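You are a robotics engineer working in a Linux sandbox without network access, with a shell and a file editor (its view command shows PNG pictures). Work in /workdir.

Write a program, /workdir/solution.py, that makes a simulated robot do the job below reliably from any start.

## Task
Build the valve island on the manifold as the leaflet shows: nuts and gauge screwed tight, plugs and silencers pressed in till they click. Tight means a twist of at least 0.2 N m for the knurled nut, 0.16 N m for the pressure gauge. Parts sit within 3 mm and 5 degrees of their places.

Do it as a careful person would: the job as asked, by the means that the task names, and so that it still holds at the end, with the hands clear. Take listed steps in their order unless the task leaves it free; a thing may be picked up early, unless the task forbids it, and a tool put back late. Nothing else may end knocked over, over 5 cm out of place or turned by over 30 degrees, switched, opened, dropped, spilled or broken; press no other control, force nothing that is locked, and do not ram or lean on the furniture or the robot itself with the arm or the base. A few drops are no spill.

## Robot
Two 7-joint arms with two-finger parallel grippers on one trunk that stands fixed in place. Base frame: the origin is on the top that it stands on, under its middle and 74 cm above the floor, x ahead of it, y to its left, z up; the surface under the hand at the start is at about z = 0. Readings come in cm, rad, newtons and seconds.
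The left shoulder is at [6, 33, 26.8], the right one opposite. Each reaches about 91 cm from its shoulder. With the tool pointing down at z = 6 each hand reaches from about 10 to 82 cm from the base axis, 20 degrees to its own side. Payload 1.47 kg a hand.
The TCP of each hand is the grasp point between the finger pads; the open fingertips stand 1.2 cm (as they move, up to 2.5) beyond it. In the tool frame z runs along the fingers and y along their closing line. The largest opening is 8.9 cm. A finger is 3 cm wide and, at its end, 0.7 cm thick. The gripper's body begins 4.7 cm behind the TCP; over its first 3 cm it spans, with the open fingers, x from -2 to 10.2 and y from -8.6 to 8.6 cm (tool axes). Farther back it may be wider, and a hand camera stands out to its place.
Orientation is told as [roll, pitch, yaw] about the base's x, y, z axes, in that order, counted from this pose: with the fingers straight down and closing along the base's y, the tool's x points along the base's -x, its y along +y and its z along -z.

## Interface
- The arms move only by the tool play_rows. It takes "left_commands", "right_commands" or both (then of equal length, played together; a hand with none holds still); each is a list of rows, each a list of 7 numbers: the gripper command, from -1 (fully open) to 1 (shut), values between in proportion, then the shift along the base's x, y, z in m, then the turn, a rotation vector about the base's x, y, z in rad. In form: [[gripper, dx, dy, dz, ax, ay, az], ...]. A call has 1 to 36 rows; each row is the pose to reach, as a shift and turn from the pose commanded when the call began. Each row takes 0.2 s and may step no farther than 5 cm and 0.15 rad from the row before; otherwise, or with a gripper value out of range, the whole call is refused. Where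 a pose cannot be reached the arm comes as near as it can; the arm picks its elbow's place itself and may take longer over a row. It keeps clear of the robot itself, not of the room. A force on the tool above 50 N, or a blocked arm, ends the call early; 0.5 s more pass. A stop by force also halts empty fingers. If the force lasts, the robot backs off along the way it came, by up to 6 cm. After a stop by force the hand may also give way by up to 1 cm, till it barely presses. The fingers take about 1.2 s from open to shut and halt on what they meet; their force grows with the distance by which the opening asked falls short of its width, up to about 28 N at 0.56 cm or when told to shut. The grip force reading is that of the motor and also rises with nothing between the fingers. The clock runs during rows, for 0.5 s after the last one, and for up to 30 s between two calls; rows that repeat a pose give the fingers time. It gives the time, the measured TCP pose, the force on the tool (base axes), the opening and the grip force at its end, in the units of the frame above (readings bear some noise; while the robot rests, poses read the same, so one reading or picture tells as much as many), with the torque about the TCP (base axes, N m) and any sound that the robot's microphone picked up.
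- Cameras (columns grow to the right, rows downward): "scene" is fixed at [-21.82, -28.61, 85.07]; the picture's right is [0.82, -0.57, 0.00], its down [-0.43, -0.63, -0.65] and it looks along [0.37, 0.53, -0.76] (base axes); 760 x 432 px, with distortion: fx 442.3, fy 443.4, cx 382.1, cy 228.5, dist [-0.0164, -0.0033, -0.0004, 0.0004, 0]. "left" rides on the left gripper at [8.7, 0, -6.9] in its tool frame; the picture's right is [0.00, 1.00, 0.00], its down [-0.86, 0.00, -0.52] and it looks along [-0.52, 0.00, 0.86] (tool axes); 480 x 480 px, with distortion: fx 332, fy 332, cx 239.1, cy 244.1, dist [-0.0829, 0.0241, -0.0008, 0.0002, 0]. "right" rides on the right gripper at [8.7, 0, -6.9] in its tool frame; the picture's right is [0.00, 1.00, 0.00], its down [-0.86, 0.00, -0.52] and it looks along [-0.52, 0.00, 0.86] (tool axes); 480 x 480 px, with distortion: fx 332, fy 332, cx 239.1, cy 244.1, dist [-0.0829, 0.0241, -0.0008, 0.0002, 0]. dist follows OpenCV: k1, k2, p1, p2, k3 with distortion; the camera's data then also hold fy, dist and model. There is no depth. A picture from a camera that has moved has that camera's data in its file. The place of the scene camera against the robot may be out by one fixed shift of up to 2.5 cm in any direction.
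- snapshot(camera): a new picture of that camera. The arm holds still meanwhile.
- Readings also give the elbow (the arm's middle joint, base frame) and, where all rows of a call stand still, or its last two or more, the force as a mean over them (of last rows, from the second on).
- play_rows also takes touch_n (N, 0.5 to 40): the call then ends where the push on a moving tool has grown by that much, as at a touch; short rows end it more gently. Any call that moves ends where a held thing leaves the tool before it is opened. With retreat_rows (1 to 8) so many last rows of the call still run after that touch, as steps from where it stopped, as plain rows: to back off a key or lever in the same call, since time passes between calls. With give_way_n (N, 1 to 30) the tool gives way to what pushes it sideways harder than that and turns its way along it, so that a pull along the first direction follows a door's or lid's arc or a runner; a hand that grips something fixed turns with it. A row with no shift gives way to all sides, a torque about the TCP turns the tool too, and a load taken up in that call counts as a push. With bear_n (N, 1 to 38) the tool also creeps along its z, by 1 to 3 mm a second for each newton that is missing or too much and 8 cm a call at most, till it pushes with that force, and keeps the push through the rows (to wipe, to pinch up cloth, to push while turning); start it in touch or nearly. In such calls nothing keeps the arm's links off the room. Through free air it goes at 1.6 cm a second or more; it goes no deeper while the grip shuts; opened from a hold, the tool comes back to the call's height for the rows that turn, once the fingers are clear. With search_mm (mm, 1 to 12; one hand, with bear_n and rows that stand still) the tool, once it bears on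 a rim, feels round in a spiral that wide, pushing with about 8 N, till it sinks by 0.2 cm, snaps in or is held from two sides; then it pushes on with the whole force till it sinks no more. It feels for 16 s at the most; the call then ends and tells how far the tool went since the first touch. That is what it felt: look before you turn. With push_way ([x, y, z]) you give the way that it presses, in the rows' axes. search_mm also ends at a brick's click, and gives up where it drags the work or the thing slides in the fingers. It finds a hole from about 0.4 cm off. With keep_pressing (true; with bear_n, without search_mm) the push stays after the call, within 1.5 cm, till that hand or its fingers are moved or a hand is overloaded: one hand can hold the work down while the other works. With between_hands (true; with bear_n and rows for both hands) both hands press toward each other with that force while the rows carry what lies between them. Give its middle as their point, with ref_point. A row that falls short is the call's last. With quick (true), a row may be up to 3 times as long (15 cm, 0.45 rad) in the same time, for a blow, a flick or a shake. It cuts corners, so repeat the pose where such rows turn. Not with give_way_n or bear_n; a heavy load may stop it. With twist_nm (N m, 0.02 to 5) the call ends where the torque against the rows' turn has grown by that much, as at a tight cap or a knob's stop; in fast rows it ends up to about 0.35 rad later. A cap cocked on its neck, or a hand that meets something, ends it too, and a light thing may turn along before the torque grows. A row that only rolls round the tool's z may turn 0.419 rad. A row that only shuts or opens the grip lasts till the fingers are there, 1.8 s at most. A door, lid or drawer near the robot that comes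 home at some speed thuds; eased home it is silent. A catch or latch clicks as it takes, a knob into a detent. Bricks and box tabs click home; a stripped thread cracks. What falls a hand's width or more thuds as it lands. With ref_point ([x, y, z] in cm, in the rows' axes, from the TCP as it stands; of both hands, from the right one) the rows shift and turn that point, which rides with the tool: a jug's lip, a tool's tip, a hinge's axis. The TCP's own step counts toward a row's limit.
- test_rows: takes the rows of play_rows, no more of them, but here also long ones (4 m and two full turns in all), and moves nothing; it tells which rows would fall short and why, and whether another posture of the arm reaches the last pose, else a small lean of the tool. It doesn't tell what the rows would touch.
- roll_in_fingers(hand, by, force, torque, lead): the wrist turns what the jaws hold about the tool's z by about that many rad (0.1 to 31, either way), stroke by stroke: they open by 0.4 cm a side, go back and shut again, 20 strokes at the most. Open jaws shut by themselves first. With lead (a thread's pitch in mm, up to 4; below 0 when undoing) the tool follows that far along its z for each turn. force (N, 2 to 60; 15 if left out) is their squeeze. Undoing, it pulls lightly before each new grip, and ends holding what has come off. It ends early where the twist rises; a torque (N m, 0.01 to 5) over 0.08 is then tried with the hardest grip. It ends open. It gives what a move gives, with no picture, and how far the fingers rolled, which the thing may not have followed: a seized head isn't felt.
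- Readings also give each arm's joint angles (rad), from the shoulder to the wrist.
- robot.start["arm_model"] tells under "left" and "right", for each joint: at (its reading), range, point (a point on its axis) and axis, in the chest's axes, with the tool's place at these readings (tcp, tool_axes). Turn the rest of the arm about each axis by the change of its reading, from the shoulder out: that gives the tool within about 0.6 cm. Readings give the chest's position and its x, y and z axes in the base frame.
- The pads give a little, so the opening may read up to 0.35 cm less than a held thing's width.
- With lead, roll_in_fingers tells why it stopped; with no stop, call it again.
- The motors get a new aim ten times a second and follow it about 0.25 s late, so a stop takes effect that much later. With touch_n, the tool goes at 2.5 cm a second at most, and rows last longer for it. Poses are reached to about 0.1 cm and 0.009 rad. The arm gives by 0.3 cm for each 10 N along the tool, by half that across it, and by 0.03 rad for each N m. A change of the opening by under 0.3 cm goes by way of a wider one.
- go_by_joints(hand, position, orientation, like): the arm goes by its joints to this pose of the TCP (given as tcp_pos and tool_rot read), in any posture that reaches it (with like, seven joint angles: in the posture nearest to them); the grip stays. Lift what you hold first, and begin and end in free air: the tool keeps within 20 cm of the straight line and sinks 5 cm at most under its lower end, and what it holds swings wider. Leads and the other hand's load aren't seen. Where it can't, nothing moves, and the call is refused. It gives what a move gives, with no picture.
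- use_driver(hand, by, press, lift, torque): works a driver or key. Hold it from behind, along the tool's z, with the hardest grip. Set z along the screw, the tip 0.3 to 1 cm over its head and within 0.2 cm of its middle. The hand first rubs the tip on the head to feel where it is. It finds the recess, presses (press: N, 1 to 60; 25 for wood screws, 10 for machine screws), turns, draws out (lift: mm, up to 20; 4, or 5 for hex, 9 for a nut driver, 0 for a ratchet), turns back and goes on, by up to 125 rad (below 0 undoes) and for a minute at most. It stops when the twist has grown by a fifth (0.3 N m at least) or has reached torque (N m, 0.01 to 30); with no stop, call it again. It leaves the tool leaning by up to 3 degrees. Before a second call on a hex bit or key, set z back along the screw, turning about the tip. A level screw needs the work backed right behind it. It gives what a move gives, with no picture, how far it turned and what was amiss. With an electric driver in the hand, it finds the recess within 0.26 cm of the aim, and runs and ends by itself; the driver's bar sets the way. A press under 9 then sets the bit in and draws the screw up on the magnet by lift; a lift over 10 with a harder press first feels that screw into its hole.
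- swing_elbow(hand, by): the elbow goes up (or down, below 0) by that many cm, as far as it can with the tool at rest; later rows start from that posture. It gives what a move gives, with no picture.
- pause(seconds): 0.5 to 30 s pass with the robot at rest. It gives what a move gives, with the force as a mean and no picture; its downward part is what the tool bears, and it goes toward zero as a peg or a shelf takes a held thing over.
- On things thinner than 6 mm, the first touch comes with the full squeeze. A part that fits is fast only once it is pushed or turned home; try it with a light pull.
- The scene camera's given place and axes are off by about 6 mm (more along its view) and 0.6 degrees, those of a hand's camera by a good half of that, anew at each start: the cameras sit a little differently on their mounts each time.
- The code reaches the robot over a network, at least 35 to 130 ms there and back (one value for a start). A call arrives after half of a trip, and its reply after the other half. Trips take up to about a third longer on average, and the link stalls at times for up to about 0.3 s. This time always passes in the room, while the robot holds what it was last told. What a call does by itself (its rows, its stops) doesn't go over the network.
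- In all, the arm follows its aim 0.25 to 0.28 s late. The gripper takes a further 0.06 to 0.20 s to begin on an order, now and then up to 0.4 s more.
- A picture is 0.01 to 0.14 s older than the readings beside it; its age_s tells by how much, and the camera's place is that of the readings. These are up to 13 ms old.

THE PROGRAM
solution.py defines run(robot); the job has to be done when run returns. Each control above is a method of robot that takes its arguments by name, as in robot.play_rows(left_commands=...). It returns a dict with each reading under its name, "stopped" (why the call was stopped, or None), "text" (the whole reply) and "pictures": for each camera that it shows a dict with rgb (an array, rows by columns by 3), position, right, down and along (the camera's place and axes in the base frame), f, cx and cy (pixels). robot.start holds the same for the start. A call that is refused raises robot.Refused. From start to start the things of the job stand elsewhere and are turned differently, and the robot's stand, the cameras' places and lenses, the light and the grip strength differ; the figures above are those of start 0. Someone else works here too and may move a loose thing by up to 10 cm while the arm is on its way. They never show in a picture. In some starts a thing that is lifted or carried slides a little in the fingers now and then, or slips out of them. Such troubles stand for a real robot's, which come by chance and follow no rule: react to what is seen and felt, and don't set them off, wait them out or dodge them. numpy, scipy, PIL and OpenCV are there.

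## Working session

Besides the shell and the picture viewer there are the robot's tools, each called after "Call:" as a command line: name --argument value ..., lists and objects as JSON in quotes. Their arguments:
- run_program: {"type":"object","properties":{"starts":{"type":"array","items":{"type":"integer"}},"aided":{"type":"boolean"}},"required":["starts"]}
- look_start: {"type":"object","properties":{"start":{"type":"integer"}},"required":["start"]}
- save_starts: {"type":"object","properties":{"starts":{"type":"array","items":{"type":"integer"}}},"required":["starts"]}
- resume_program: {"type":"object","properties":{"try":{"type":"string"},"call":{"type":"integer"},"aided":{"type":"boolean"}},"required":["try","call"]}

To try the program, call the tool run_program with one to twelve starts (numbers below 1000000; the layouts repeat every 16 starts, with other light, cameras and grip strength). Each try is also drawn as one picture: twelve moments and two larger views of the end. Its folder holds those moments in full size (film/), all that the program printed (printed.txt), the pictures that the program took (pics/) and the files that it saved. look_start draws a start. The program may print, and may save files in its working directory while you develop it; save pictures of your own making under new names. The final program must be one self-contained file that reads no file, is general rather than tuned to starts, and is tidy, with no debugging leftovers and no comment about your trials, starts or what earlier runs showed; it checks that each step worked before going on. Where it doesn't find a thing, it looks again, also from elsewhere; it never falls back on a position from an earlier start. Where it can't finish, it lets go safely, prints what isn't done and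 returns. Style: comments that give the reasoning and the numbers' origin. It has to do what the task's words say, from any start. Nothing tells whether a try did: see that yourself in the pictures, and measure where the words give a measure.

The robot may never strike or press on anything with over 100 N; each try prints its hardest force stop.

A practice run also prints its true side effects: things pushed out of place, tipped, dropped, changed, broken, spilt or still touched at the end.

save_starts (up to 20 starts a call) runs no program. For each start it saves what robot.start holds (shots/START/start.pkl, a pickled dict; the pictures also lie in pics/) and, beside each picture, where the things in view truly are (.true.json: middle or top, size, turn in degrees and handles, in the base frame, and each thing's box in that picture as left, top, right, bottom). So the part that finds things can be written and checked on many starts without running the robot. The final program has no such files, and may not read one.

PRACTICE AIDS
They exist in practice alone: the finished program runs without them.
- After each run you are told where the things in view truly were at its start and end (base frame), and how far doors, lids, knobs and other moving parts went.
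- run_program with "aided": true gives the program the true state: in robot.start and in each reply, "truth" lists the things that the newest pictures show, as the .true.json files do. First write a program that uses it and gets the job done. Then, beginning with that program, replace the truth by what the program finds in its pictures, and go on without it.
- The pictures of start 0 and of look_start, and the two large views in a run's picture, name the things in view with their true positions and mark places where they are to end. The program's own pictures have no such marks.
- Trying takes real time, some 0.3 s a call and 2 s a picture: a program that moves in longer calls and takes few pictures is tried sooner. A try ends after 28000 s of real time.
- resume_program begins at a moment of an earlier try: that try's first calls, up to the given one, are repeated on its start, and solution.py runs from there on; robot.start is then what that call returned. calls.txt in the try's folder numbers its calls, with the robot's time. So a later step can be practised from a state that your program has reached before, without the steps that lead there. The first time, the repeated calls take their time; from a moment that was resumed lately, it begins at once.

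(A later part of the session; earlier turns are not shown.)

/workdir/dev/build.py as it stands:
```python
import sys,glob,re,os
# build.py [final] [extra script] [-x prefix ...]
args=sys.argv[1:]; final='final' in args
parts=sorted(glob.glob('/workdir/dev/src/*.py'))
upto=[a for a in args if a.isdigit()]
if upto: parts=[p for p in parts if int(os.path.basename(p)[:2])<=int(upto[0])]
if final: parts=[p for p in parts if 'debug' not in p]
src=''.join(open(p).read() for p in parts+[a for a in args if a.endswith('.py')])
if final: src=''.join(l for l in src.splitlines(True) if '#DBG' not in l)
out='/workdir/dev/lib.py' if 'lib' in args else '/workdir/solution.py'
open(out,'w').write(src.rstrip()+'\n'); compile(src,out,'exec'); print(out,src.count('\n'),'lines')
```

```bash
cd /workdir/dev/src; cat 39_match.py; cat 05_debug.py; cat ../ev.py
```

```text
# --------------------------------------------------------------------------------------
# Recognising things by their colours
# --------------------------------------------------------------------------------------
class Evidence:
    """By how much each material explains each pixel better than what is expected there."""

    def __init__(self, picture, expected):
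        self.picture = picture
        self.known = known = (expected != UNKNOWN) & (picture.clear > 0)
        costs = picture.costs.astype(np.float32)
        present = np.take_along_axis(costs, np.where(known, expected, 0)[..., None], 2)
        # No pixel counts for more than 4 either way: glare and shade spoil some of them.
        present = np.minimum(present, costs.min(-1, keepdims=True) + 4)
        self.gains = np.maximum(present - costs, -4) * known[..., None]

    def cut_out(self, point, radius, scale):
        """The gains round a point, scaled; and the pixel at that cut-out's corner."""
        half = math.ceil(radius * self.picture.scale_at(point) * scale)
        corner = self.picture.project(point) - half / scale
        size = round((2 * half + 1) / scale)
        left, top = np.clip(np.round(corner + 0.5 - 0.5 / scale), -size, 480).astype(int)
        window = np.zeros((size, size, len(MATERIALS)), np.float32)
        inside = self.gains[max(top, 0):max(top + size, 0), max(left, 0):max(left + size, 0)]
        window[max(-top, 0):, max(-left, 0):][:inside.shape[0], :inside.shape[1]] = inside
        layers = [cv2.resize(window[..., i:i + 4], (2 * half + 1,) * 2, interpolation=cv2.INTER_AREA)
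                  for i in range(0, len(MATERIALS), 4)]
        return np.dstack(layers), corner

    def score(self, shape, pose):
        """What a shape at a pose gains in all (times cm2) and per pixel, and the share in view."""
        picture = self.picture
        canvas = np.zeros_like(picture.clear)
        shape.paint(canvas, pose, picture, 1 + np.arange(len(shape.prisms)))
        rows, columns = np.nonzero((canvas > 0) & self.known)
        prisms = canvas[rows, columns] - 1
        materials, lightness = shape.materials_at(pose), picture.colours[rows, columns, 0]
        gains, plain = (self.gains[rows, columns, which] for which in (materials[prisms], materials[0]))
        for index in np.unique(prisms):
            inside, sense = prisms == index, STANDS_OUT.get(shape.prisms[index].material)
            if sense:
                near = cv2.dilate(np.uint8(canvas == 1 + index), np.ones((7, 7)))[rows, columns] > inside
                step = sense * (lightness[inside] - np.median(lightness[near])) if near.any() else 0
                gains[inside] = np.maximum(gains, plain)[inside] + np.clip(20 * step - 2.5, -2.5, 2.5)
        # Small marks tell one end from the other, so they count more once they show sharply.
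        marks = (gains - plain) @ shape.marks[prisms]
        density = picture.scale_at(apply(pose, shape.middle))
        whole = cv2.contourArea(cv2.convexHull(picture.project(apply(pose, shape.corners)).astype(np.float32)))
        return ((gains.sum() + np.clip(density / 4 - 1, 0, 3) * marks) / density ** 2,
                gains.sum() / max(len(rows), 1), min(len(rows) / max(0.85 * whole, 1), 1.0))

    def match(self, shape, poses, pixel, reach):
        """Slides each of some poses on its level, within `reach` cm of where it shows at a pixel.

        Returns (gains summed over the pixels, pose) for the best place of each.
        """
        picture = self.picture
        middles = apply(poses, shape.middle)
        aims = np.array([picture.on_level(pixel, height) for height in middles[:, 2]])
        poses, density = shift(aims - middles) @ poses, picture.scale_at(aims[0])
        scale = min(1.0, 16 / (shape.radius * density))  # 32 pixels across tell enough
        gains, corner = self.cut_out(aims[0], 1.5 * shape.radius + reach, scale)
        size, steps = len(gains), math.ceil(reach * density * scale)
        slides = np.mgrid[-steps:steps + 1, -steps:steps + 1].reshape(2, -1).T
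        jumps = (slides @ (size, 1)) * len(MATERIALS)
        found, materials = [], shape.materials_at(poses[0])
        for pose, aim in zip(poses, aims):
            canvas = np.full((size - 2 * steps,) * 2, UNKNOWN, np.uint8)
            shape.paint(canvas, pose, picture, materials, corner + steps / scale, scale)
            rows, columns = np.nonzero(canvas != UNKNOWN)
            index = ((rows + steps) * size + columns + steps) * len(MATERIALS) + canvas[rows, columns]
            scores = gains.ravel()[jumps[:, None] + index].sum(1)
            there = picture.on_level(pixel + slides[scores.argmax(), ::-1] / scale, aim[2])
            found.append((scores.max() / scale ** 2, shift(there - aim) @ pose))
        return found

    def guesses(self, pixel, levels, kinds):
        """Rough (score, kind, pose) of the parts that may show round a pixel, the best first."""
        there = self.picture.on_level(pixel, levels[0] + 1.5)
        density, found = self.picture.scale_at(there), []
        for kind in kinds:
            # Skip a kind whose own colours could not make a good match, or the best, here.
            shape = kind.shape
            scale = min(1.0, 8 / (shape.radius * density))
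            gains = np.maximum(self.cut_out(there, 1.3 * shape.radius, scale)[0], 0) / (scale * density) ** 2
            bound = min(gains[..., shape.materials].max(-1).sum(),
                        np.minimum(gains.sum((0, 1)), 4 * shape.areas).sum())
            best = max([0] + [guess[0] for guess in found]) / density ** 2
            if bound < max(0.6 * shape.radius ** 2, 0.7 * best):
                continue
            for level, poses in itertools.product(levels, kind.guesses):
                matches = self.match(shape, shift((0, 0, level)) @ poses, pixel, 0.5 * shape.radius + 0.3)
                scores = np.array([score for score, _ in matches])
                peaks = np.flatnonzero((scores >= np.roll(scores, 1)) & (scores >= np.roll(scores, -1)))
                # Parts are mostly upright, so those guesses go to the front.
                favour = 1.25 if poses is kind.guesses[0] else 1.0
                found += [(favour * scores[i], kind, matches[i][1])
                          for i in peaks[np.argsort(-scores[peaks])[:3]]]
        return sorted(found, key=lambda guess: -guess[0])

    def judge(self, kind, pose):
        """Fits a guess to the edges. Returns its merit, and the part if it is good enough.

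        Merits count in pixels, so that near and far guesses compete fairly.
        """
        picture, shape = self.picture, kind.shape
        middle = apply(pose, shape.middle)
        density = picture.scale_at(middle)
        if shape.radius > 3:  # the ends of a long part are too far off for the edges to catch
            poses = np.array([turn_about(middle, yaw * Z) @ pose for yaw in (-0.1, -0.05, 0, 0.05, 0.1)])
            pose = max(self.match(shape, poses, picture.project(middle), 0.6), key=lambda m: m[0])[1]
        reach = max(2.0, 0.3 * density)
        pose, support = fit_edges(shape, pose, [picture], reaches=(reach, 0.7 * reach, 2, 1.5, 1.5))
        total, mean, share = self.score(shape, pose)
        # Being upright settles the near ties of coarse pictures.
        merit = total + 2 * shape.edges(pose, picture)[2].sum() * (support - 0.22)
        merit *= density ** 2 + 12 * (tilt_of(pose) < 0.01)
        log('      guess', kind.name, log_pose(pose), 'total', total, 'mean', mean, 'share', share, 'sup', support, 'merit', merit) if _VERBOSE else None  #DBG
        if share < 0.5 or support < 0.38 or mean * support < 0.6 * kind.contrast:
            return merit, None
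        part = Part(kind, pose, density * share ** 3 * min(support / 0.6, 1) ** 2)
        part.quality = (mean, share, support)  #DBG
        return merit, part

    def identify(self, pixel, levels, kinds=KINDS, expected=None):
        """The part that best explains what shows round a pixel, lying on one of these levels."""
        guesses = self.guesses(pixel, levels, kinds)
        tries = [(kind, pose) for score, kind, pose in guesses[:12]
                 if score > 0.6 * kind.contrast * guesses[0][0]]
        if expected is not None:
            tries.append((expected.kind, expected.pose))
        return max([(0.0, None)] + [self.judge(*guess) for guess in tries], key=lambda found: found[0])[1]

    def surprises(self):
        """Pixels at the middles of the patches that the room does not explain, largest first."""
        pixel_size = self.picture.pixel_size
        odd = (self.gains[..., MATERIAL["metal"]:].max(-1) > 2.5).astype(np.uint8)
        disc = cv2.getStructuringElement(cv2.MORPH_ELLIPSE, (max(3, int(0.6 / pixel_size) | 1),) * 2)
        _, _, stats, middles = cv2.connectedComponentsWithStats(cv2.morphologyEx(odd, cv2.MORPH_OPEN, disc))
        areas = stats[1:, cv2.CC_STAT_AREA] * pixel_size ** 2
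        return [middles[1 + i] for i in np.argsort(-areas) if areas[i] > 1.1]


def find_fixture(shape, yaws, evidences):
    """The pose of a large thing on the table that the pictures together support best."""
    def total(pose):
        return sum(evidence.score(shape, pose)[0] for evidence in evidences)

    candidates = []
    for evidence in evidences:
        likeness = cv2.blur(evidence.gains[..., shape.materials[-1]], (61, 61))
        pixel = np.array(np.unravel_index(likeness.argmax(), likeness.shape)[::-1], float)
        if likeness.max() > 0.5:
            for reach in (0.7 * shape.radius, 0.2 * shape.radius):
                pose = max(evidence.match(shape, turn(Z, yaws), pixel, reach), key=lambda m: m[0])[1]
                pixel = evidence.picture.project(apply(pose, shape.middle))
            candidates.append(pose)
    if not candidates:
        return None
    pose = max(candidates, key=total)
    best = total(pose)
    for step in (4, 2, 1, 1):  # the perspective shifts with the place, so climb in all pictures
        for change in itertools.chain(*[np.vstack([np.eye(3), -np.eye(3)]) * step] * 3):
            trial = pose @ flat(change[0], change[1], 0, change[2] / shape.radius)
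            if total(trial) > best:
                pose, best = trial, total(trial)
    pictures = [evidence.picture for evidence in evidences]
    pose, support = fit_edges(shape, pose, pictures, reaches=(8, 5, 3, 2, 2))
    log('   fixture support', support, 'total', total(pose) / len(evidences), [np.array(e.score(shape, pose)[1:]) for e in evidences])  #DBG
    return pose if support > 0.2 else None


import pickle, time, os, traceback
np.set_printoptions(precision=2, suppress=True, linewidth=200)
_LOG = [None]; _N = [0]; _T = [0.0]; _VERBOSE = False
def log(*a):
    if _LOG[0] is None: _LOG[0] = open('log.txt', 'w')
    _LOG[0].write('%6.1f ' % _T[0] + ' '.join(('%.2f' % v) if isinstance(v, (float, np.floating)) else str(v) for v in a) + '\n'); _LOG[0].flush()
def log_reply(hand, what):
    L = hand.cell.reply; h = hand.name; _T[0] = L['time']
    extra = [l for l in L['text'].split('\n') if not l.startswith(('time', 'left_', 'right_', 'chest', 'left joints', 'right joints', 'head pan', 'stopped', 'truth'))]
    log('    ', h[0], what, L[h + '_tcp_pos'], 'err', hand.pose[:3, 3] - hand.aim[:3, 3], 'F', L[h + '_ft_force'], 'Tz', L[h + '_torque'][2], 'op', L[h + '_opening'], L[h + '_grip_force'], 'q3,7', L[h + '_joint angles'][2], L[h + '_joint angles'][6], (L['stopped'] or '')[:110], str(extra)[:300] if extra else '')
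def log_picture(cell, name, reply, why, picture):
    d = {k: v for k, v in cell.reply.items() if k not in ('text', 'pictures', 'arm_model')}
    p = dict(reply['pictures'][name]); p['rgb'] = cv2.imencode('.png', p['rgb'])[1]
    d.update(truth=reply.get('truth'), pic=p, cam=name, why=why, pose=picture.pose, hold=[(h.held and KINDS.index(h.held.kind), h.hold) for h in cell.hands])
    pickle.dump(d, open('p%03d_%s.pkl' % (_N[0], why.replace(' ', '_')), 'wb')); log('   picture', _N[0], name, why); picture.number = _N[0]; picture.truth = reply.get('truth'); _N[0] += 1
def log_pose(T):
    return '%s yaw %.1f tilt %.1f' % (T[:3, 3], math.degrees(yaw_of(T)), math.degrees(tilt_of(T)))


def log_truth(part, picture, pose=None):
    pose = part.pose if pose is None else pose
    mid = apply(pose, part.kind.shape.middle)
    near = [t for t in getattr(picture, 'truth', None) or [] if all(w in t['name'] for w in part.kind.name.split())]
    if not near: return ''
    t = min(near, key=lambda t: np.linalg.norm(mid - t['centre']))
    return 'TRUTH off %s dyaw %.1f tilt %.1f/%s' % (mid - t['centre'], math.degrees(wrap(yaw_of(pose) - math.radians(t['yaw'] + 90))), math.degrees(tilt_of(pose)), t['tilt'])
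def log_plan(plan):
    if plan.hand is None: return 'no plan'
    return '%s cost %.1f w%.1f ' % (plan.hand.name, plan.cost, plan.faces.width) + ' | '.join('%.1f at %s lean %.0f open %.1f q %s' % (a.cost, a.way[0][:3, 3], math.degrees(lean_of(a.way[0])), a.opening, a.joints) for a in plan.accesses)
# helpers for offline evaluation
import sys,glob,pickle,time,os; sys.path.insert(0,'/workdir/dev')
from lib import *
import lib
lib._LOG[0]=open('/tmp/ev_log.txt','w')
class Stub: pass
_cells={}
def cell_for(f):
    dd=os.path.dirname(f)
    if dd not in _cells:
        c=Stub(); c.robot=Stub(); c.robot.start=c.reply=pickle.load(open(dd+'/start.pkl','rb')); c.hands=[Hand(c,'left'),Hand(c,'right')]; _cells[dd]=c
    return _cells[dd]
def load(f,mounts=None,mask=True):
    d=pickle.load(open(f,'rb')); p=dict(d['pic']); p['rgb']=cv2.imdecode(p['rgb'],1); h=d['cam']
    if h=='scene': P=Picture(p,camera_pose(p),np.eye(4))
    else:
        tool=tool_pose(d[h+'_tcp_pos'],*d[h+'_tool_rot'])
        P=Picture(p,tool,inverse(tool)@d['pose'] if mounts is None else mounts[h])
        if mask:
            c=cell_for(f); c.reply=d

            c.hands[h=='right'].hide_robot(P)
    P.d=d; P.hand=h; P.truth=d['truth']; P.f=f; return P
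def save(name,ims,cols=None,scale=1):
    ims=[cv2.resize(i,None,fx=scale,fy=scale,interpolation=cv2.INTER_CUBIC if scale>1 else cv2.INTER_AREA) if scale!=1 else i for i in ims]
    ims=[np.dstack([i]*3) if i.ndim==2 else i for i in ims]; cols=cols or len(ims)
    H=max(i.shape[0] for i in ims);W=max(i.shape[1] for i in ims)
    ims=[cv2.copyMakeBorder(i,0,H-i.shape[0],0,W-i.shape[1],0) for i in ims]
    while len(ims)%cols: ims.append(ims[0]*0)
    cv2.imwrite(name,np.vstack([np.hstack(ims[i:i+cols]) for i in range(0,len(ims),cols)])[...,::-1])
def load_old(f):
    d=pickle.load(open(f,'rb')); h=d['cam']; tool=tool_pose(d[h+'_tcp_pos'],*d[h+'_tool_rot'])
    v=np.array({'left':[0.009,-0.054,-0.135,-0.003,0.005,-0.003],'right':[0.447,0.196,0.67,-0.005,-0.002,0.001]}[h])
    m=frame((0,1,0),unit((-.856,0,-.517)),unit((-.517,0,.856)),(8.65,0,-6.93))@shift(v[:3])@turn_by(v[3:])
    P=Picture(d['pictures'][h],tool,m); P.d=d; P.hand=h; P.truth=d.get('truth'); P.f=f; return P
def overlay(P,shape,pose,size=300,span=None,colour=(255,0,255),gain=1.0,txt=None):
    mid=apply(pose,shape.middle); c=P.project(mid); half=span or 1.1*shape.radius*P.focal[0]/np.linalg.norm(mid-P.eye); s=size/2/half
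    M=np.array([[s,0,size/2-s*c[0]],[0,s,size/2-s*c[1]]]); im=cv2.warpAffine(P.rgb,M,(size,size),flags=cv2.INTER_CUBIC)
    if gain!=1: im=(255*(im/255.)**(1/gain)).astype(np.uint8)
    pts=shape.edges(pose,P)[0]
    if len(pts):
        for q in P.project(pts)@M[:,:2].T+M[:,2]: cv2.circle(im,tuple(np.round(q*8).astype(int)),5,colour,-1,cv2.LINE_AA,3)
    if txt: cv2.putText(im,txt,(2,12),0,0.42,(255,255,0),1)
    return im
def kind_of(t):
    for k in KINDS:
        w=k.name.split()
        if all(x in t['name'] for x in w): return k
def compare(parts,truth):
    out=[]; used=set()
    for t in truth:
        k=kind_of(t)
        if k is None: continue
        near=sorted(parts,key=lambda p:np.linalg.norm(p.middle[:2]-t['centre'][:2]))[:1]
        if not near or np.linalg.norm(near[0].middle[:2]-t['centre'][:2])>2: out.append('MISS %s %s'%(k.name,t['centre'])); continue
        p=near[0]; used.add(id(p)); e=p.middle-t['centre']; dy=math.degrees(wrap(yaw_of(p.pose)-math.radians(t['yaw']+90)))
        bad=p.kind is not k or abs(math.degrees(tilt_of(p.pose))-t['tilt'])>10 or (not k.round and t['tilt']<2 and abs(dy)>10) or np.abs(e).max()>0.6
        if bad: out.append('BAD %s as %s e%s dyaw %.0f tilt %.0f/%d'%(k.name,p.kind.name,e,dy,math.degrees(tilt_of(p.pose)),t['tilt']))
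    return out+['extra %s %s t%.0f'%(p.kind.name,p.middle,math.degrees(tilt_of(p.pose))) for p in parts if id(p) not in used]
def all_truth(Ps):
    out=[]
    for P in Ps:
        for t in P.truth:
            if not any(u['name']==t['name'] and np.linalg.norm(np.subtract(u['centre'],t['centre']))<0.5 for u in out): out.append(t)
    return out
DIRS=sorted(glob.glob('/workdir/runs/01[67]_start*'))
def room_of(d):
    R=Room(-46.5); R.manifold,R.plate,R.leaflet,R.low,R.high,R.right_limit,mounts=pickle.load(open(d+'/room.pkl','rb'))
    if os.path.exists(d+'/fix.pkl'): R.plate,R.leaflet=pickle.load(open(d+'/fix.pkl','rb'))
    R.low=np.array([-8,R.manifold[1,3]-65]); R.high=R.manifold[:2,3]+(47.5,65); return R,mounts
def pics_of(d,pat='p*.pkl'):
    R,mounts=room_of(d); last={}; out=[]
    for f in sorted(glob.glob(d+'/p[0-9]*.pkl')):
        import fnmatch
        want=any(fnmatch.fnmatch(os.path.basename(f),p) for p in pat.split(','))
        if not want and (len(last)==2 or 'over' not in f): continue
        P=load(f,mounts); last[P.hand]=P.balance(R.expected(P),last.get(P.hand))
        if want: out.append(P)
    return R,out
def aim_of(P,d=18): return apply(P.pose,(0,0,d))
def true_pose(t):
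    k=kind_of(t); T=flat(0,0,0,math.radians(t['yaw']+90)); m=apply(T,k.shape.middle); lvl=2.0 if t['centre'][2]-k.shape.middle[2]>1 else 0.0
    return k,shift((t['centre'][0]-m[0],t['centre'][1]-m[1],lvl))@T
```

```bash
cd /workdir; cat /tmp/k4.py; cat /tmp/f2.py; export OMP_NUM_THREADS=1 OPENBLAS_NUM_THREADS=1; python dev/build.py lib; (time python /tmp/k4.py '024_start*') > /tmp/k4.out 2>&1 &
sleep 1; echo started
```

```text
# replay of the survey's seeing on saved pictures
import sys; sys.path.insert(0,'/workdir/dev')
from ev import *
from multiprocessing import Pool
import io
def work(d):
    cv2.setNumThreads(1); lib._LOG[0]=io.StringIO(); t=time.time()
    st=pickle.load(open(d+'/start.pkl','rb')); F=Stub(); F.start=st; c=Cell(F); R=c.room; H={h.name:h for h in c.hands}
    fs=[f for f in sorted(glob.glob(d+'/p[0-9]*.pkl'))]
    n=0
    while 'over' in fs[n] and n<6: n+=1
    over=fs[:n]; cal=[f for f in fs if 'cal' in f]; views=[]; sight=[]
    m0={h.name:h.mount for h in c.hands}
    for f in over:
        P=load(f,m0); h=H[P.hand]; h.balance(P); R.map_table(P); views.append((h,P)); found=find_ports(P)
        if found is not None: sight.append((found[0],(h.name,P,*found[1:])))
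    if not sight: return d[-2:]+' no ports'
    c.calibrate(sight,views); c.find_fixtures(views)
    if R.leaflet is None or R.plate is None: return d[-2:]+' NO FIXTURE '+str([l for l in lib._LOG[0].getvalue().split('\n') if 'fixture' in l])[:300]
    if os.path.exists(d+'/room.pkl'):
        r=pickle.load(open(d+'/room.pkl','rb')); R.manifold=r[0]
        for h in c.hands: h.mount=r[6][h.name]
        for h,P in views: P.pose=P.tool@h.mount
    for f in cal:
        P=load(f,{h.name:h.mount for h in c.hands}); H[P.hand].balance(P); views.append((H[P.hand],P))
    c.find_fixtures(views)
    for h,P in views: log("pic",os.path.basename(P.f)); P.hide(P.hidden); h.balance(P); R.observe(P)
    Ps=[P for _,P in views]; L=lib._LOG[0].getvalue(); open('/tmp/obs%s.txt'%d.split('start')[1],'w').write(L)
    cc=[x for x in compare(R.parts,[t for t in all_truth(Ps)]) if not (x.startswith('extra') and x.split()[1] in('silencer','gauge') and x.endswith('t0'))]
    sup=[l.split()[3] for l in L.split('\n') if 'fixture support' in l]
    return '%s %.0fs leaf %s %.2f sup %s %s %s'%(d.split('start')[1],time.time()-t,R.leaflet[:2,3]-R.manifold[:2,3],yaw_of(R.leaflet),sup,[sum(p.kind is k for p in R.parts) for k in KINDS],cc)
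if __name__=='__main__':
    D=sorted(sum([glob.glob('/workdir/runs/'+a) for a in sys.argv[1:]],[]))
    print('\n'.join(Pool(2).map(work,D,1)))
import sys; sys.path.insert(0,'/workdir/dev')
from ev import *
import collections
from multiprocessing import Pool
L=pickle.load(open('/tmp/fallen.pkl','rb'))
def upright_pose(t):
    k=kind_of(t); T=flat(0,0,0,math.radians(t['yaw']+90)); return k,shift(t['centre']-apply(T,k.shape.middle))@T
_last={}
def prep(f,t):
    d=os.path.dirname(f); R,mounts=room_of(d); P=load(f,mounts)
    R.parts=[Part(*upright_pose(u),10) for u in P.truth if kind_of(u) and u['tilt']<3]
    key=(d,P.hand)
    if key not in _last:
        for g in sorted(glob.glob(d+'/p00*over.pkl')):
            Q=load(g,mounts)
            if Q.hand==P.hand: _last[key]=Q.balance(R.expected(Q),None); break
    P.balance(R.expected(P,R.parts),_last.get(key)); return R,P
def one(i):
    f,t,dist=L[i]; R,P=prep(f,t); pos=np.array(t['centre']); px=P.project(pos); k=kind_of(t)
    if np.abs(px-240).max()>215 or not P.shows(px[None]+np.array([[0,0],[12,0],[-12,0],[0,12],[0,-12]])).all(): return None
    if P.d['hold'][P.hand=='right'][0] is not None: return None
    ev=R.evidence(P); size=1/P.scale_at(P.on_level(P.centre,2.0))
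    S=[s for s in ev.surprises() if np.linalg.norm(s-px)*size<k.shape.radius+.3]
    found=None
    for s in S[:2]:
        found=ev.identify(s,R.levels(P,s))
        if found: break
    res='nosurp' if not S else 'none' if found is None else 'KIND' if found.kind is not k else 'tilt' if abs(math.degrees(tilt_of(found.pose))-t['tilt'])>12 else 'pos' if np.linalg.norm(found.middle-pos)>0.6 else 'ok'
    if found is not None and res=='ok' and not R.fits_in(found): res='nofit'
    return i,res,P.scale_at(pos),None if found is None else (found.kind.name,round(math.degrees(tilt_of(found.pose))),round(found.sharpness))
if __name__=='__main__':
    idx=[i for i,(f,t,d) in enumerate(L) if len(sys.argv)<2 or any(w in t['name'] for w in sys.argv[1:])]
    with Pool(2) as p: out=[r for r in p.map(one,idx,8) if r]
    pickle.dump(out,open('/tmp/fallen_res.pkl','wb'))
    G=collections.defaultdict(lambda:collections.defaultdict(list))
    for i,res,den,found in out:
        f,t,d=L[i]; G[(kind_of(t).name,int(round(t['tilt']/5)*5),round(t['centre'][2],1))]['near' if den>=13 else 'mid' if den>8 else 'far'].append(res if res=='ok' else '%s:%d'%(res,i))
    for k in sorted(G):
        print(k,' | '.join('%s %d/%d %s'%(r,G[k][r].count('ok'),len(G[k][r]),' '.join([x for x in G[k][r] if x!='ok'][:7])) for r in ('near','mid','far') if G[k][r]))
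/workdir/dev/lib.py 2773 lines
started
```

```bash
cd /workdir/dev/src; cat 50_motion.py
```

```text
# --------------------------------------------------------------------------------------
# Moving
# --------------------------------------------------------------------------------------
TRAVEL_GAP = 0.8  # kept on top of each solid's own gap where the arm goes fast
CAMERA_DOWN = 0.54  # the tool's pitch at which its camera looks straight down


def effort(change):
    """Rough cost of a change of the joint angles, in rad of the large joints."""
    return np.linalg.norm(change * (1, 1, 1, 1, 0.6, 0.6, 0.4), axis=-1)


class Hand:
    """One arm with its gripper and camera."""

    def __init__(self, cell, name):
        self.cell, self.name = cell, name
        start = cell.robot.start
        self.arm = Kinematics(start, name)
        self.aim = self.pose  # the pose last commanded, which rows count from
        self.asked = self.opening  # the opening last commanded
        self.held = self.faces = None  # the part in the fingers, and the faces that they hold
        self.hold = np.eye(4)  # that part's pose in the tool's frame,
        self.sure = True  # unless it has not been found there by sight or by feel
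        self.refusals = 0  # grips given up in a row because the picture didn't bear them out
        self.mount = inverse(self.pose) @ camera_pose(start["pictures"][name])
        self.table_colour = None
        self.parked = False
        self.shunned = []  # joint angles that the arm failed to get to

    def reading(self, key):
        return self.cell.reply[f"{self.name}_{key}"]

    @property
    def pose(self):
        return tool_pose(self.reading("tcp_pos"), *self.reading("tool_rot"))

    @property
    def joints(self):
        return np.array(self.reading("joint angles"))

    @property
    def opening(self):
        return float(np.clip(self.reading("opening"), 0, FULL_OPENING))

    @property
    def force(self):
        return np.array(self.cell.reply.get(f"{self.name}_mean force", self.reading("ft_force")))

    @property
    def other(self):
        return next(hand for hand in self.cell.hands if hand is not self)

    def balls(self, loaded=True):
        """Balls that fill the gripper and what it holds, in the tool's frame."""
        balls = hand_balls(round(self.opening, 1))
        if self.held is None or not loaded:
            return balls
        return np.vstack([balls, moved_balls(self.hold, self.held.kind.balls)])

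    def surroundings(self):
        """Everything that this arm has to keep clear of."""
        return self.cell.room.solids() + self.other.arm.solids(self.other.joints)

    # ---- rows ----

    def play(self, steps, **options):
        """Plays (opening, pose) steps as rows. Returns why the call stopped early, or None."""
        rows = []
        for opening, pose in steps:
            by, spin = difference(pose, self.aim)
            rows.append([float(v) for v in (1 - 2 * opening / FULL_OPENING, *by / 100, *spin)])
        begin, self.parked = self.aim, False
        reply = self.cell.take(self.cell.robot.play_rows(**{f"{self.name}_commands": rows}, **options))
        stopped = reply["stopped"]
        row = re.search(r"row (\d+)", stopped or "")
        self.rows_done = min(int(row.group(1)), len(steps)) if row else len(steps)
        self.asked, end = steps[self.rows_done - 1]
        if stopped and "on the row's line" in stopped:
            way = unit(end[:3, 3] - begin[:3, 3])
            self.aim = moved(end, way * (way @ (self.pose[:3, 3] - end[:3, 3])))
        elif stopped or "out of reach" in reply["text"]:
            self.aim, stopped = self.pose, stopped or "out of reach"
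        else:
            self.aim = end
        log_reply(self, 'rows%d %s' % (len(rows), options or ''))  #DBG
        self.check_load()
        return stopped

    def check_load(self):
        """Fingers that have lost their part go on shutting."""
        if self.held is not None and self.opening < self.faces.width - 0.6:
            kind, self.held = self.held.kind, None
            self.cell.lost.append((kind, self.pose[:3, 3]))
            raise Trouble(f"the {kind.name} has slipped out of the fingers")

    def line(self, *goals, step=2.5, rest=0, **options):
        """Goes straight to each pose, by `step` cm a row at the most, then rests for some rows."""
        poses = []
        for begin, goal in zip((self.aim, *goals), goals):
            by, spin = difference(goal, begin)
            count = max(1, math.ceil(np.linalg.norm(by) / step), math.ceil(np.linalg.norm(spin) / 0.13))
            poses += [moved(begin, by * part, spin * part) for part in np.arange(1, count + 1) / count]
        steps = [(self.asked, pose) for pose in poses + poses[-1:] * rest]
        for first in range(0, len(steps), 36):
            stopped = self.play(steps[first:first + 36], **options)
            if stopped:
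                return stopped
        return None

    def nudge(self, by, **options):
        return self.line(moved(self.aim, by), **options)

    def grip(self, opening):
        """Opens or shuts the fingers. A row that does nothing else lasts till they are there."""
        if abs(opening - self.asked) > 0.05:
            self.play([(opening, self.aim)] * 2)

    def settle(self, goal):
        """Takes up the 0.1 to 0.2 cm by which the joints stick short of a pose in free air.

        They move in steps of about 0.06 cm at the tool, so less than that is left alone.
        """
        for _ in range(3):
            by, spin = difference(goal, self.pose)
            if np.linalg.norm(by[:2]) < 0.06 and np.linalg.norm(spin) < 0.006:
                break
            self.line(moved(self.aim, 0.75 * by, 0.75 * spin), rest=1)

    # ---- travel by the joints ----

    def slack(self, joints, solids, balls):
        """Least clearance of the links and of these balls on the tool, for sets of joint angles."""
        centres = apply(self.arm.forward(joints), balls[:, :3])
        return np.minimum(self.arm.clearance(joints, solids), clearance(centres, balls[:, 3], solids))

    def leg_is_clear(self, begin, end, solids):
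        """Whether the joints can go evenly from one set of angles to another."""
        # 60 cm is about the longest lever: no point moves more than 1.2 cm between samples.
        count = math.ceil(np.abs(end - begin) @ (60, 60, 40, 45, 30, 30, 10) / 1.2 / 1.5) + 2
        slack = self.slack(np.linspace(begin, end, count), solids, self.balls())
        # An end that lies in a tight place may be left or reached, but not by a tighter one.
        ramp = 0.05 * np.arange(count)
        need = np.minimum(np.minimum(slack[0] + ramp, slack[-1] + ramp[::-1]) - 0.15, TRAVEL_GAP)
        return bool((slack >= need).all())

    @staticmethod
    def tucked(base_angle, roll=0.0, shoulder=-0.62, third=0.0):
        """Joint angles with the arm drawn in and the hand pointing down from about 41 cm."""
        elbow = 1.5 - 0.92 * shoulder
        return np.array([base_angle - third, shoulder, third, elbow, 0, math.pi - shoulder - elbow, roll])

    def quickest(self, goal, vias, solids):
        """The quickest clear way to the goal by any of these postures, or None.

        Legs are only checked once they lie on the quickest way that is left.
        """
        nodes = np.vstack([self.joints, goal, *vias])
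        costs, clear = 0.7 + effort(nodes[:, None] - nodes), set()
        for _ in range(200):
            before = csgraph.dijkstra(costs, indices=1, return_predecessors=True)[1]
            if before[0] < 0:
                break
            path = [0]
            while path[-1] != 1:
                path.append(before[path[-1]])
            for a, b in zip(path, path[1:]):
                if (a, b) not in clear and not self.leg_is_clear(nodes[a], nodes[b], solids):
                    costs[a, b] = costs[b, a] = np.inf
                    break
                clear.add((a, b))
            else:
                return nodes[path]
        return None

    def route(self, goal, solids):
        """A way to the goal that goes straight, or by higher or drawn-in postures; or None."""
        ends, vias = np.array([self.joints, goal]), []
        for joints in ends:
            raised = shift([(0, 0, 5), (0, 0, 11), (0, 0, 22)]) @ self.arm.forward(joints)
            found, valid = self.arm.solve(raised, seed=joints)
            vias += list(found[valid])
        bearings = ends[:, 0] + 0.7 * ends[:, 2]
        for part, shoulder, third in itertools.product((0, 0.5, 1), (-0.62, -0.1), (0, 0.6, -0.6)):
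            weights = (1 - part, part)
            vias.append(self.tucked(bearings @ weights, ends[:, 6] @ weights, shoulder, third))
        vias = np.array(vias + [self.tucked(0.0)])
        vias = vias[((vias > self.arm.limits[:, 0]) & (vias < self.arm.limits[:, 1])).all(1)]
        return self.quickest(goal, vias[self.slack(vias, solids, self.balls()) > TRAVEL_GAP], solids)

    def detour(self, goal, solids):
        """A way out of or into a tight place, or None: clear legs branch out at random from both
        ends, till two of them can be joined."""
        random = np.random.default_rng(len(self.shunned))
        hubs = np.array([self.joints, goal, self.tucked(0.0)])
        trees = [[self.joints]], [[goal]]  # each holds ways from its end
        for count in range(400):
            tree, other = trees[count % 2], trees[1 - count % 2]
            target = np.clip(random.choice(hubs) + random.normal(0, 0.7, 7), *self.arm.limits.T)
            way = min(tree, key=lambda way: effort(target - way[-1]))
            node = way[-1] + (target - way[-1]) * min(1, 0.6 / effort(target - way[-1]))
            before, after = self.slack(np.array([way[-1], node]), solids, self.balls())
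            if after > min(before, TRAVEL_GAP) and self.leg_is_clear(way[-1], node, solids):
                tree.append(way + [node])
                back = min(other, key=lambda way: effort(node - way[-1]))
                if self.leg_is_clear(node, back[-1], solids):
                    return self.quickest(goal, tree[-1][1:] + back[1:], solids)
        return None

    def travel(self, goal):
        """Goes through free air to these joint angles."""
        solids = self.surroundings()
        path = self.route(goal, solids)
        if path is None:
            path = self.detour(goal, solids)
            log('   detour', self.name, None if path is None else len(path), self.joints, goal)  #DBG
        self.shunned.append(goal)
        if path is None:
            raise Trouble(f"the {self.name} arm finds no clear way")
        self.parked = False
        for begin, end in zip(path, path[1:]):
            self.follow(begin, end)
        self.shunned.pop()

    def reluctance(self, joints):
        """Extra cost for joint angles near those that the arm has failed to get to."""
        return sum(5.0 * (effort(joints - failed) < 0.25) for failed in self.shunned)

    def follow(self, begin, end):
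        """Goes along a leg, halved till go_by_joints takes each piece as it is.

        It would seek another way for a tool that strays 20 cm from the line or sinks by 5 cm,
        and it may refuse to tip a load far in one go. It also keeps farther off the robot's own
        body than rows do, so those take over for a short piece that it refuses.
        """
        tools = self.arm.forward(np.linspace(begin, end, 9))
        way = tools[:, :3, 3]
        stray = np.linalg.norm(way - np.linspace(way[0], way[-1], 9), axis=1).max()
        steady = self.held is None or (tools[:, 2, :3] @ tools[0, 2, :3]).min() > math.cos(0.6)
        if stray < 14 and way[:, 2].min() > min(way[0, 2], way[-1, 2]) - 3 and steady and self.go(end):
            return
        if effort(end - begin) > 0.2:
            self.follow(begin, (begin + end) / 2)
            self.follow((begin + end) / 2, end)
        elif self.line(*tools[4::4]) or np.abs(self.joints - end).max() > 0.4:
            raise Trouble(f"the {self.name} arm is refused its way")

    def go(self, joints):
        """One call of go_by_joints. Returns False if that is refused."""
        pose = self.arm.forward(joints)[0]
        try:
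            reply = self.cell.take(self.cell.robot.go_by_joints(
                hand=self.name, position=pose[:3, 3].tolist(), orientation=angles_of(pose),
                like=joints.tolist()))
        except self.cell.robot.Refused:
            log('   refused', self.name, self.held is not None, self.joints, joints, traceback.format_exc()[-60:].strip())  #DBG
            return False
        self.aim = self.pose if reply["stopped"] else pose
        log_reply(self, 'go dq %.2f' % np.abs(self.joints - joints).max())  #DBG
        self.check_load()
        if reply["stopped"]:
            raise Trouble(f"the {self.name} arm stopped on its way: {reply['stopped']}")
        if np.abs(self.joints - joints).max() > 0.8:
            raise Trouble(f"the {self.name} arm took another posture than the one asked")
        return True

    def parking_place(self):
        """Joint angles out of the other arm's way: drawn in and as far outward as there is room.
        The third joint does the turning, so that the shoulder's housing doesn't jut forward."""
        places = np.array([self.tucked(angle, third=angle) for angle in (-0.75, -0.5, -0.25, 0.0)])
        room = self.slack(places, self.cell.room.solids(), hand_balls(FULL_OPENING))
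        return places[np.argmax(room > TRAVEL_GAP) if (room > TRAVEL_GAP).any() else -1]

    def park(self):
        if not self.parked:
            self.travel(self.parking_place())
            self.parked = True

    def reach_any(self, goals, costs):
        """Travels to the cheapest of some poses that leave the fingers room to open and shut."""
        solids, options = self.surroundings(), []
        balls = np.vstack([self.balls()] + [hand_balls(opening) for opening in (0.0, 3.0, 6.0)])
        for rank, posture in enumerate(POSTURES):
            joints, valid = self.arm.solve(goals, posture)
            index = np.flatnonzero(valid)
            if len(index):
                slack = self.slack(joints[index], solids, balls)
                total = (costs[index] + 0.5 * min(rank, 2) + effort(joints[index] - self.joints)
                         + cramp(joints[index]) + self.reluctance(joints[index]))
                options += [(cost + 0.3 * (AMPLE - room), joints[i])
                            for cost, room, i in zip(total, slack, index) if room > TRAVEL_GAP]
        if not options:
            raise Trouble(f"the {self.name} arm can't get there")
        best = [joints for _, joints in sorted(options, key=lambda option: option[0])[:6]]
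        self.travel(next((joints for joints in best if self.route(joints, solids) is not None), best[0]))

    # ---- the camera ----

    def view(self, point, distance, leans=(0, 0.25, -0.25, 0.5, -0.5), unlike=(), why=""):
        """Pictures a point from some distance, with the camera as upright as there is room for.

        It turns the camera away from how it was turned for the pictures in `unlike`.
        """
        self.other.park()
        goals, costs = [], []
        for lean, yaw in itertools.product(leans, np.arange(16) * math.pi / 8):
            tool = tool_pose((0, 0, 0), pitch=CAMERA_DOWN + lean, yaw=yaw)
            goals.append(moved(tool, point - apply(tool @ self.mount, (0, 0, distance))))
            alike = max([0] + [tool[:3, 1] @ picture.tool[:3, 1] for picture in unlike])
            costs.append(5 * abs(lean - leans[0]) + 5 * alike)
        # The mast and the arms' columns should not stand in the line of sight.
        eyes = (np.array(goals) @ self.mount)[:, None, :3, 3]
        sight = point + np.linspace(5 / distance, 1, 15)[:, None] * (eyes - point)
        hidden = AMPLE - clearance(sight, np.zeros(15), FIXED_BODY + COLUMNS)
        self.reach_any(np.array(goals), costs + 1.5 * hidden)
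        return self.look(why)

    def snapshot(self, why=""):
        reply = self.cell.robot.snapshot(camera=self.name)
        picture = Picture(reply["pictures"][self.name], self.pose, self.mount)
        log_picture(self.cell, self.name, reply, why, picture)  #DBG
        return picture

    def look(self, why=""):
        """A picture from where the hand is, with the robot masked and the colours balanced."""
        picture = self.snapshot(why)
        self.hide_robot(picture)
        self.balance(picture)
        return picture

    def balance(self, picture):
        room = self.cell.room
        self.table_colour = picture.balance(room.expected(picture, room.parts), self.table_colour)

    def hide_robot(self, picture):
        balls = [MAST_BALLS, FOOT_BALLS]
        for hand in self.cell.hands:
            arm = hand.arm
            links = np.column_stack([arm.centres(hand.joints[None])[0], arm.ball[:, 3] + 0.3])
            balls += [links[arm.ball_link < (6 if hand is self else 9)],
                      moved_balls(hand.pose, hand.balls(loaded=False)) + (0, 0, 0, 0.08)]
        picture.hide(np.vstack(balls))
```

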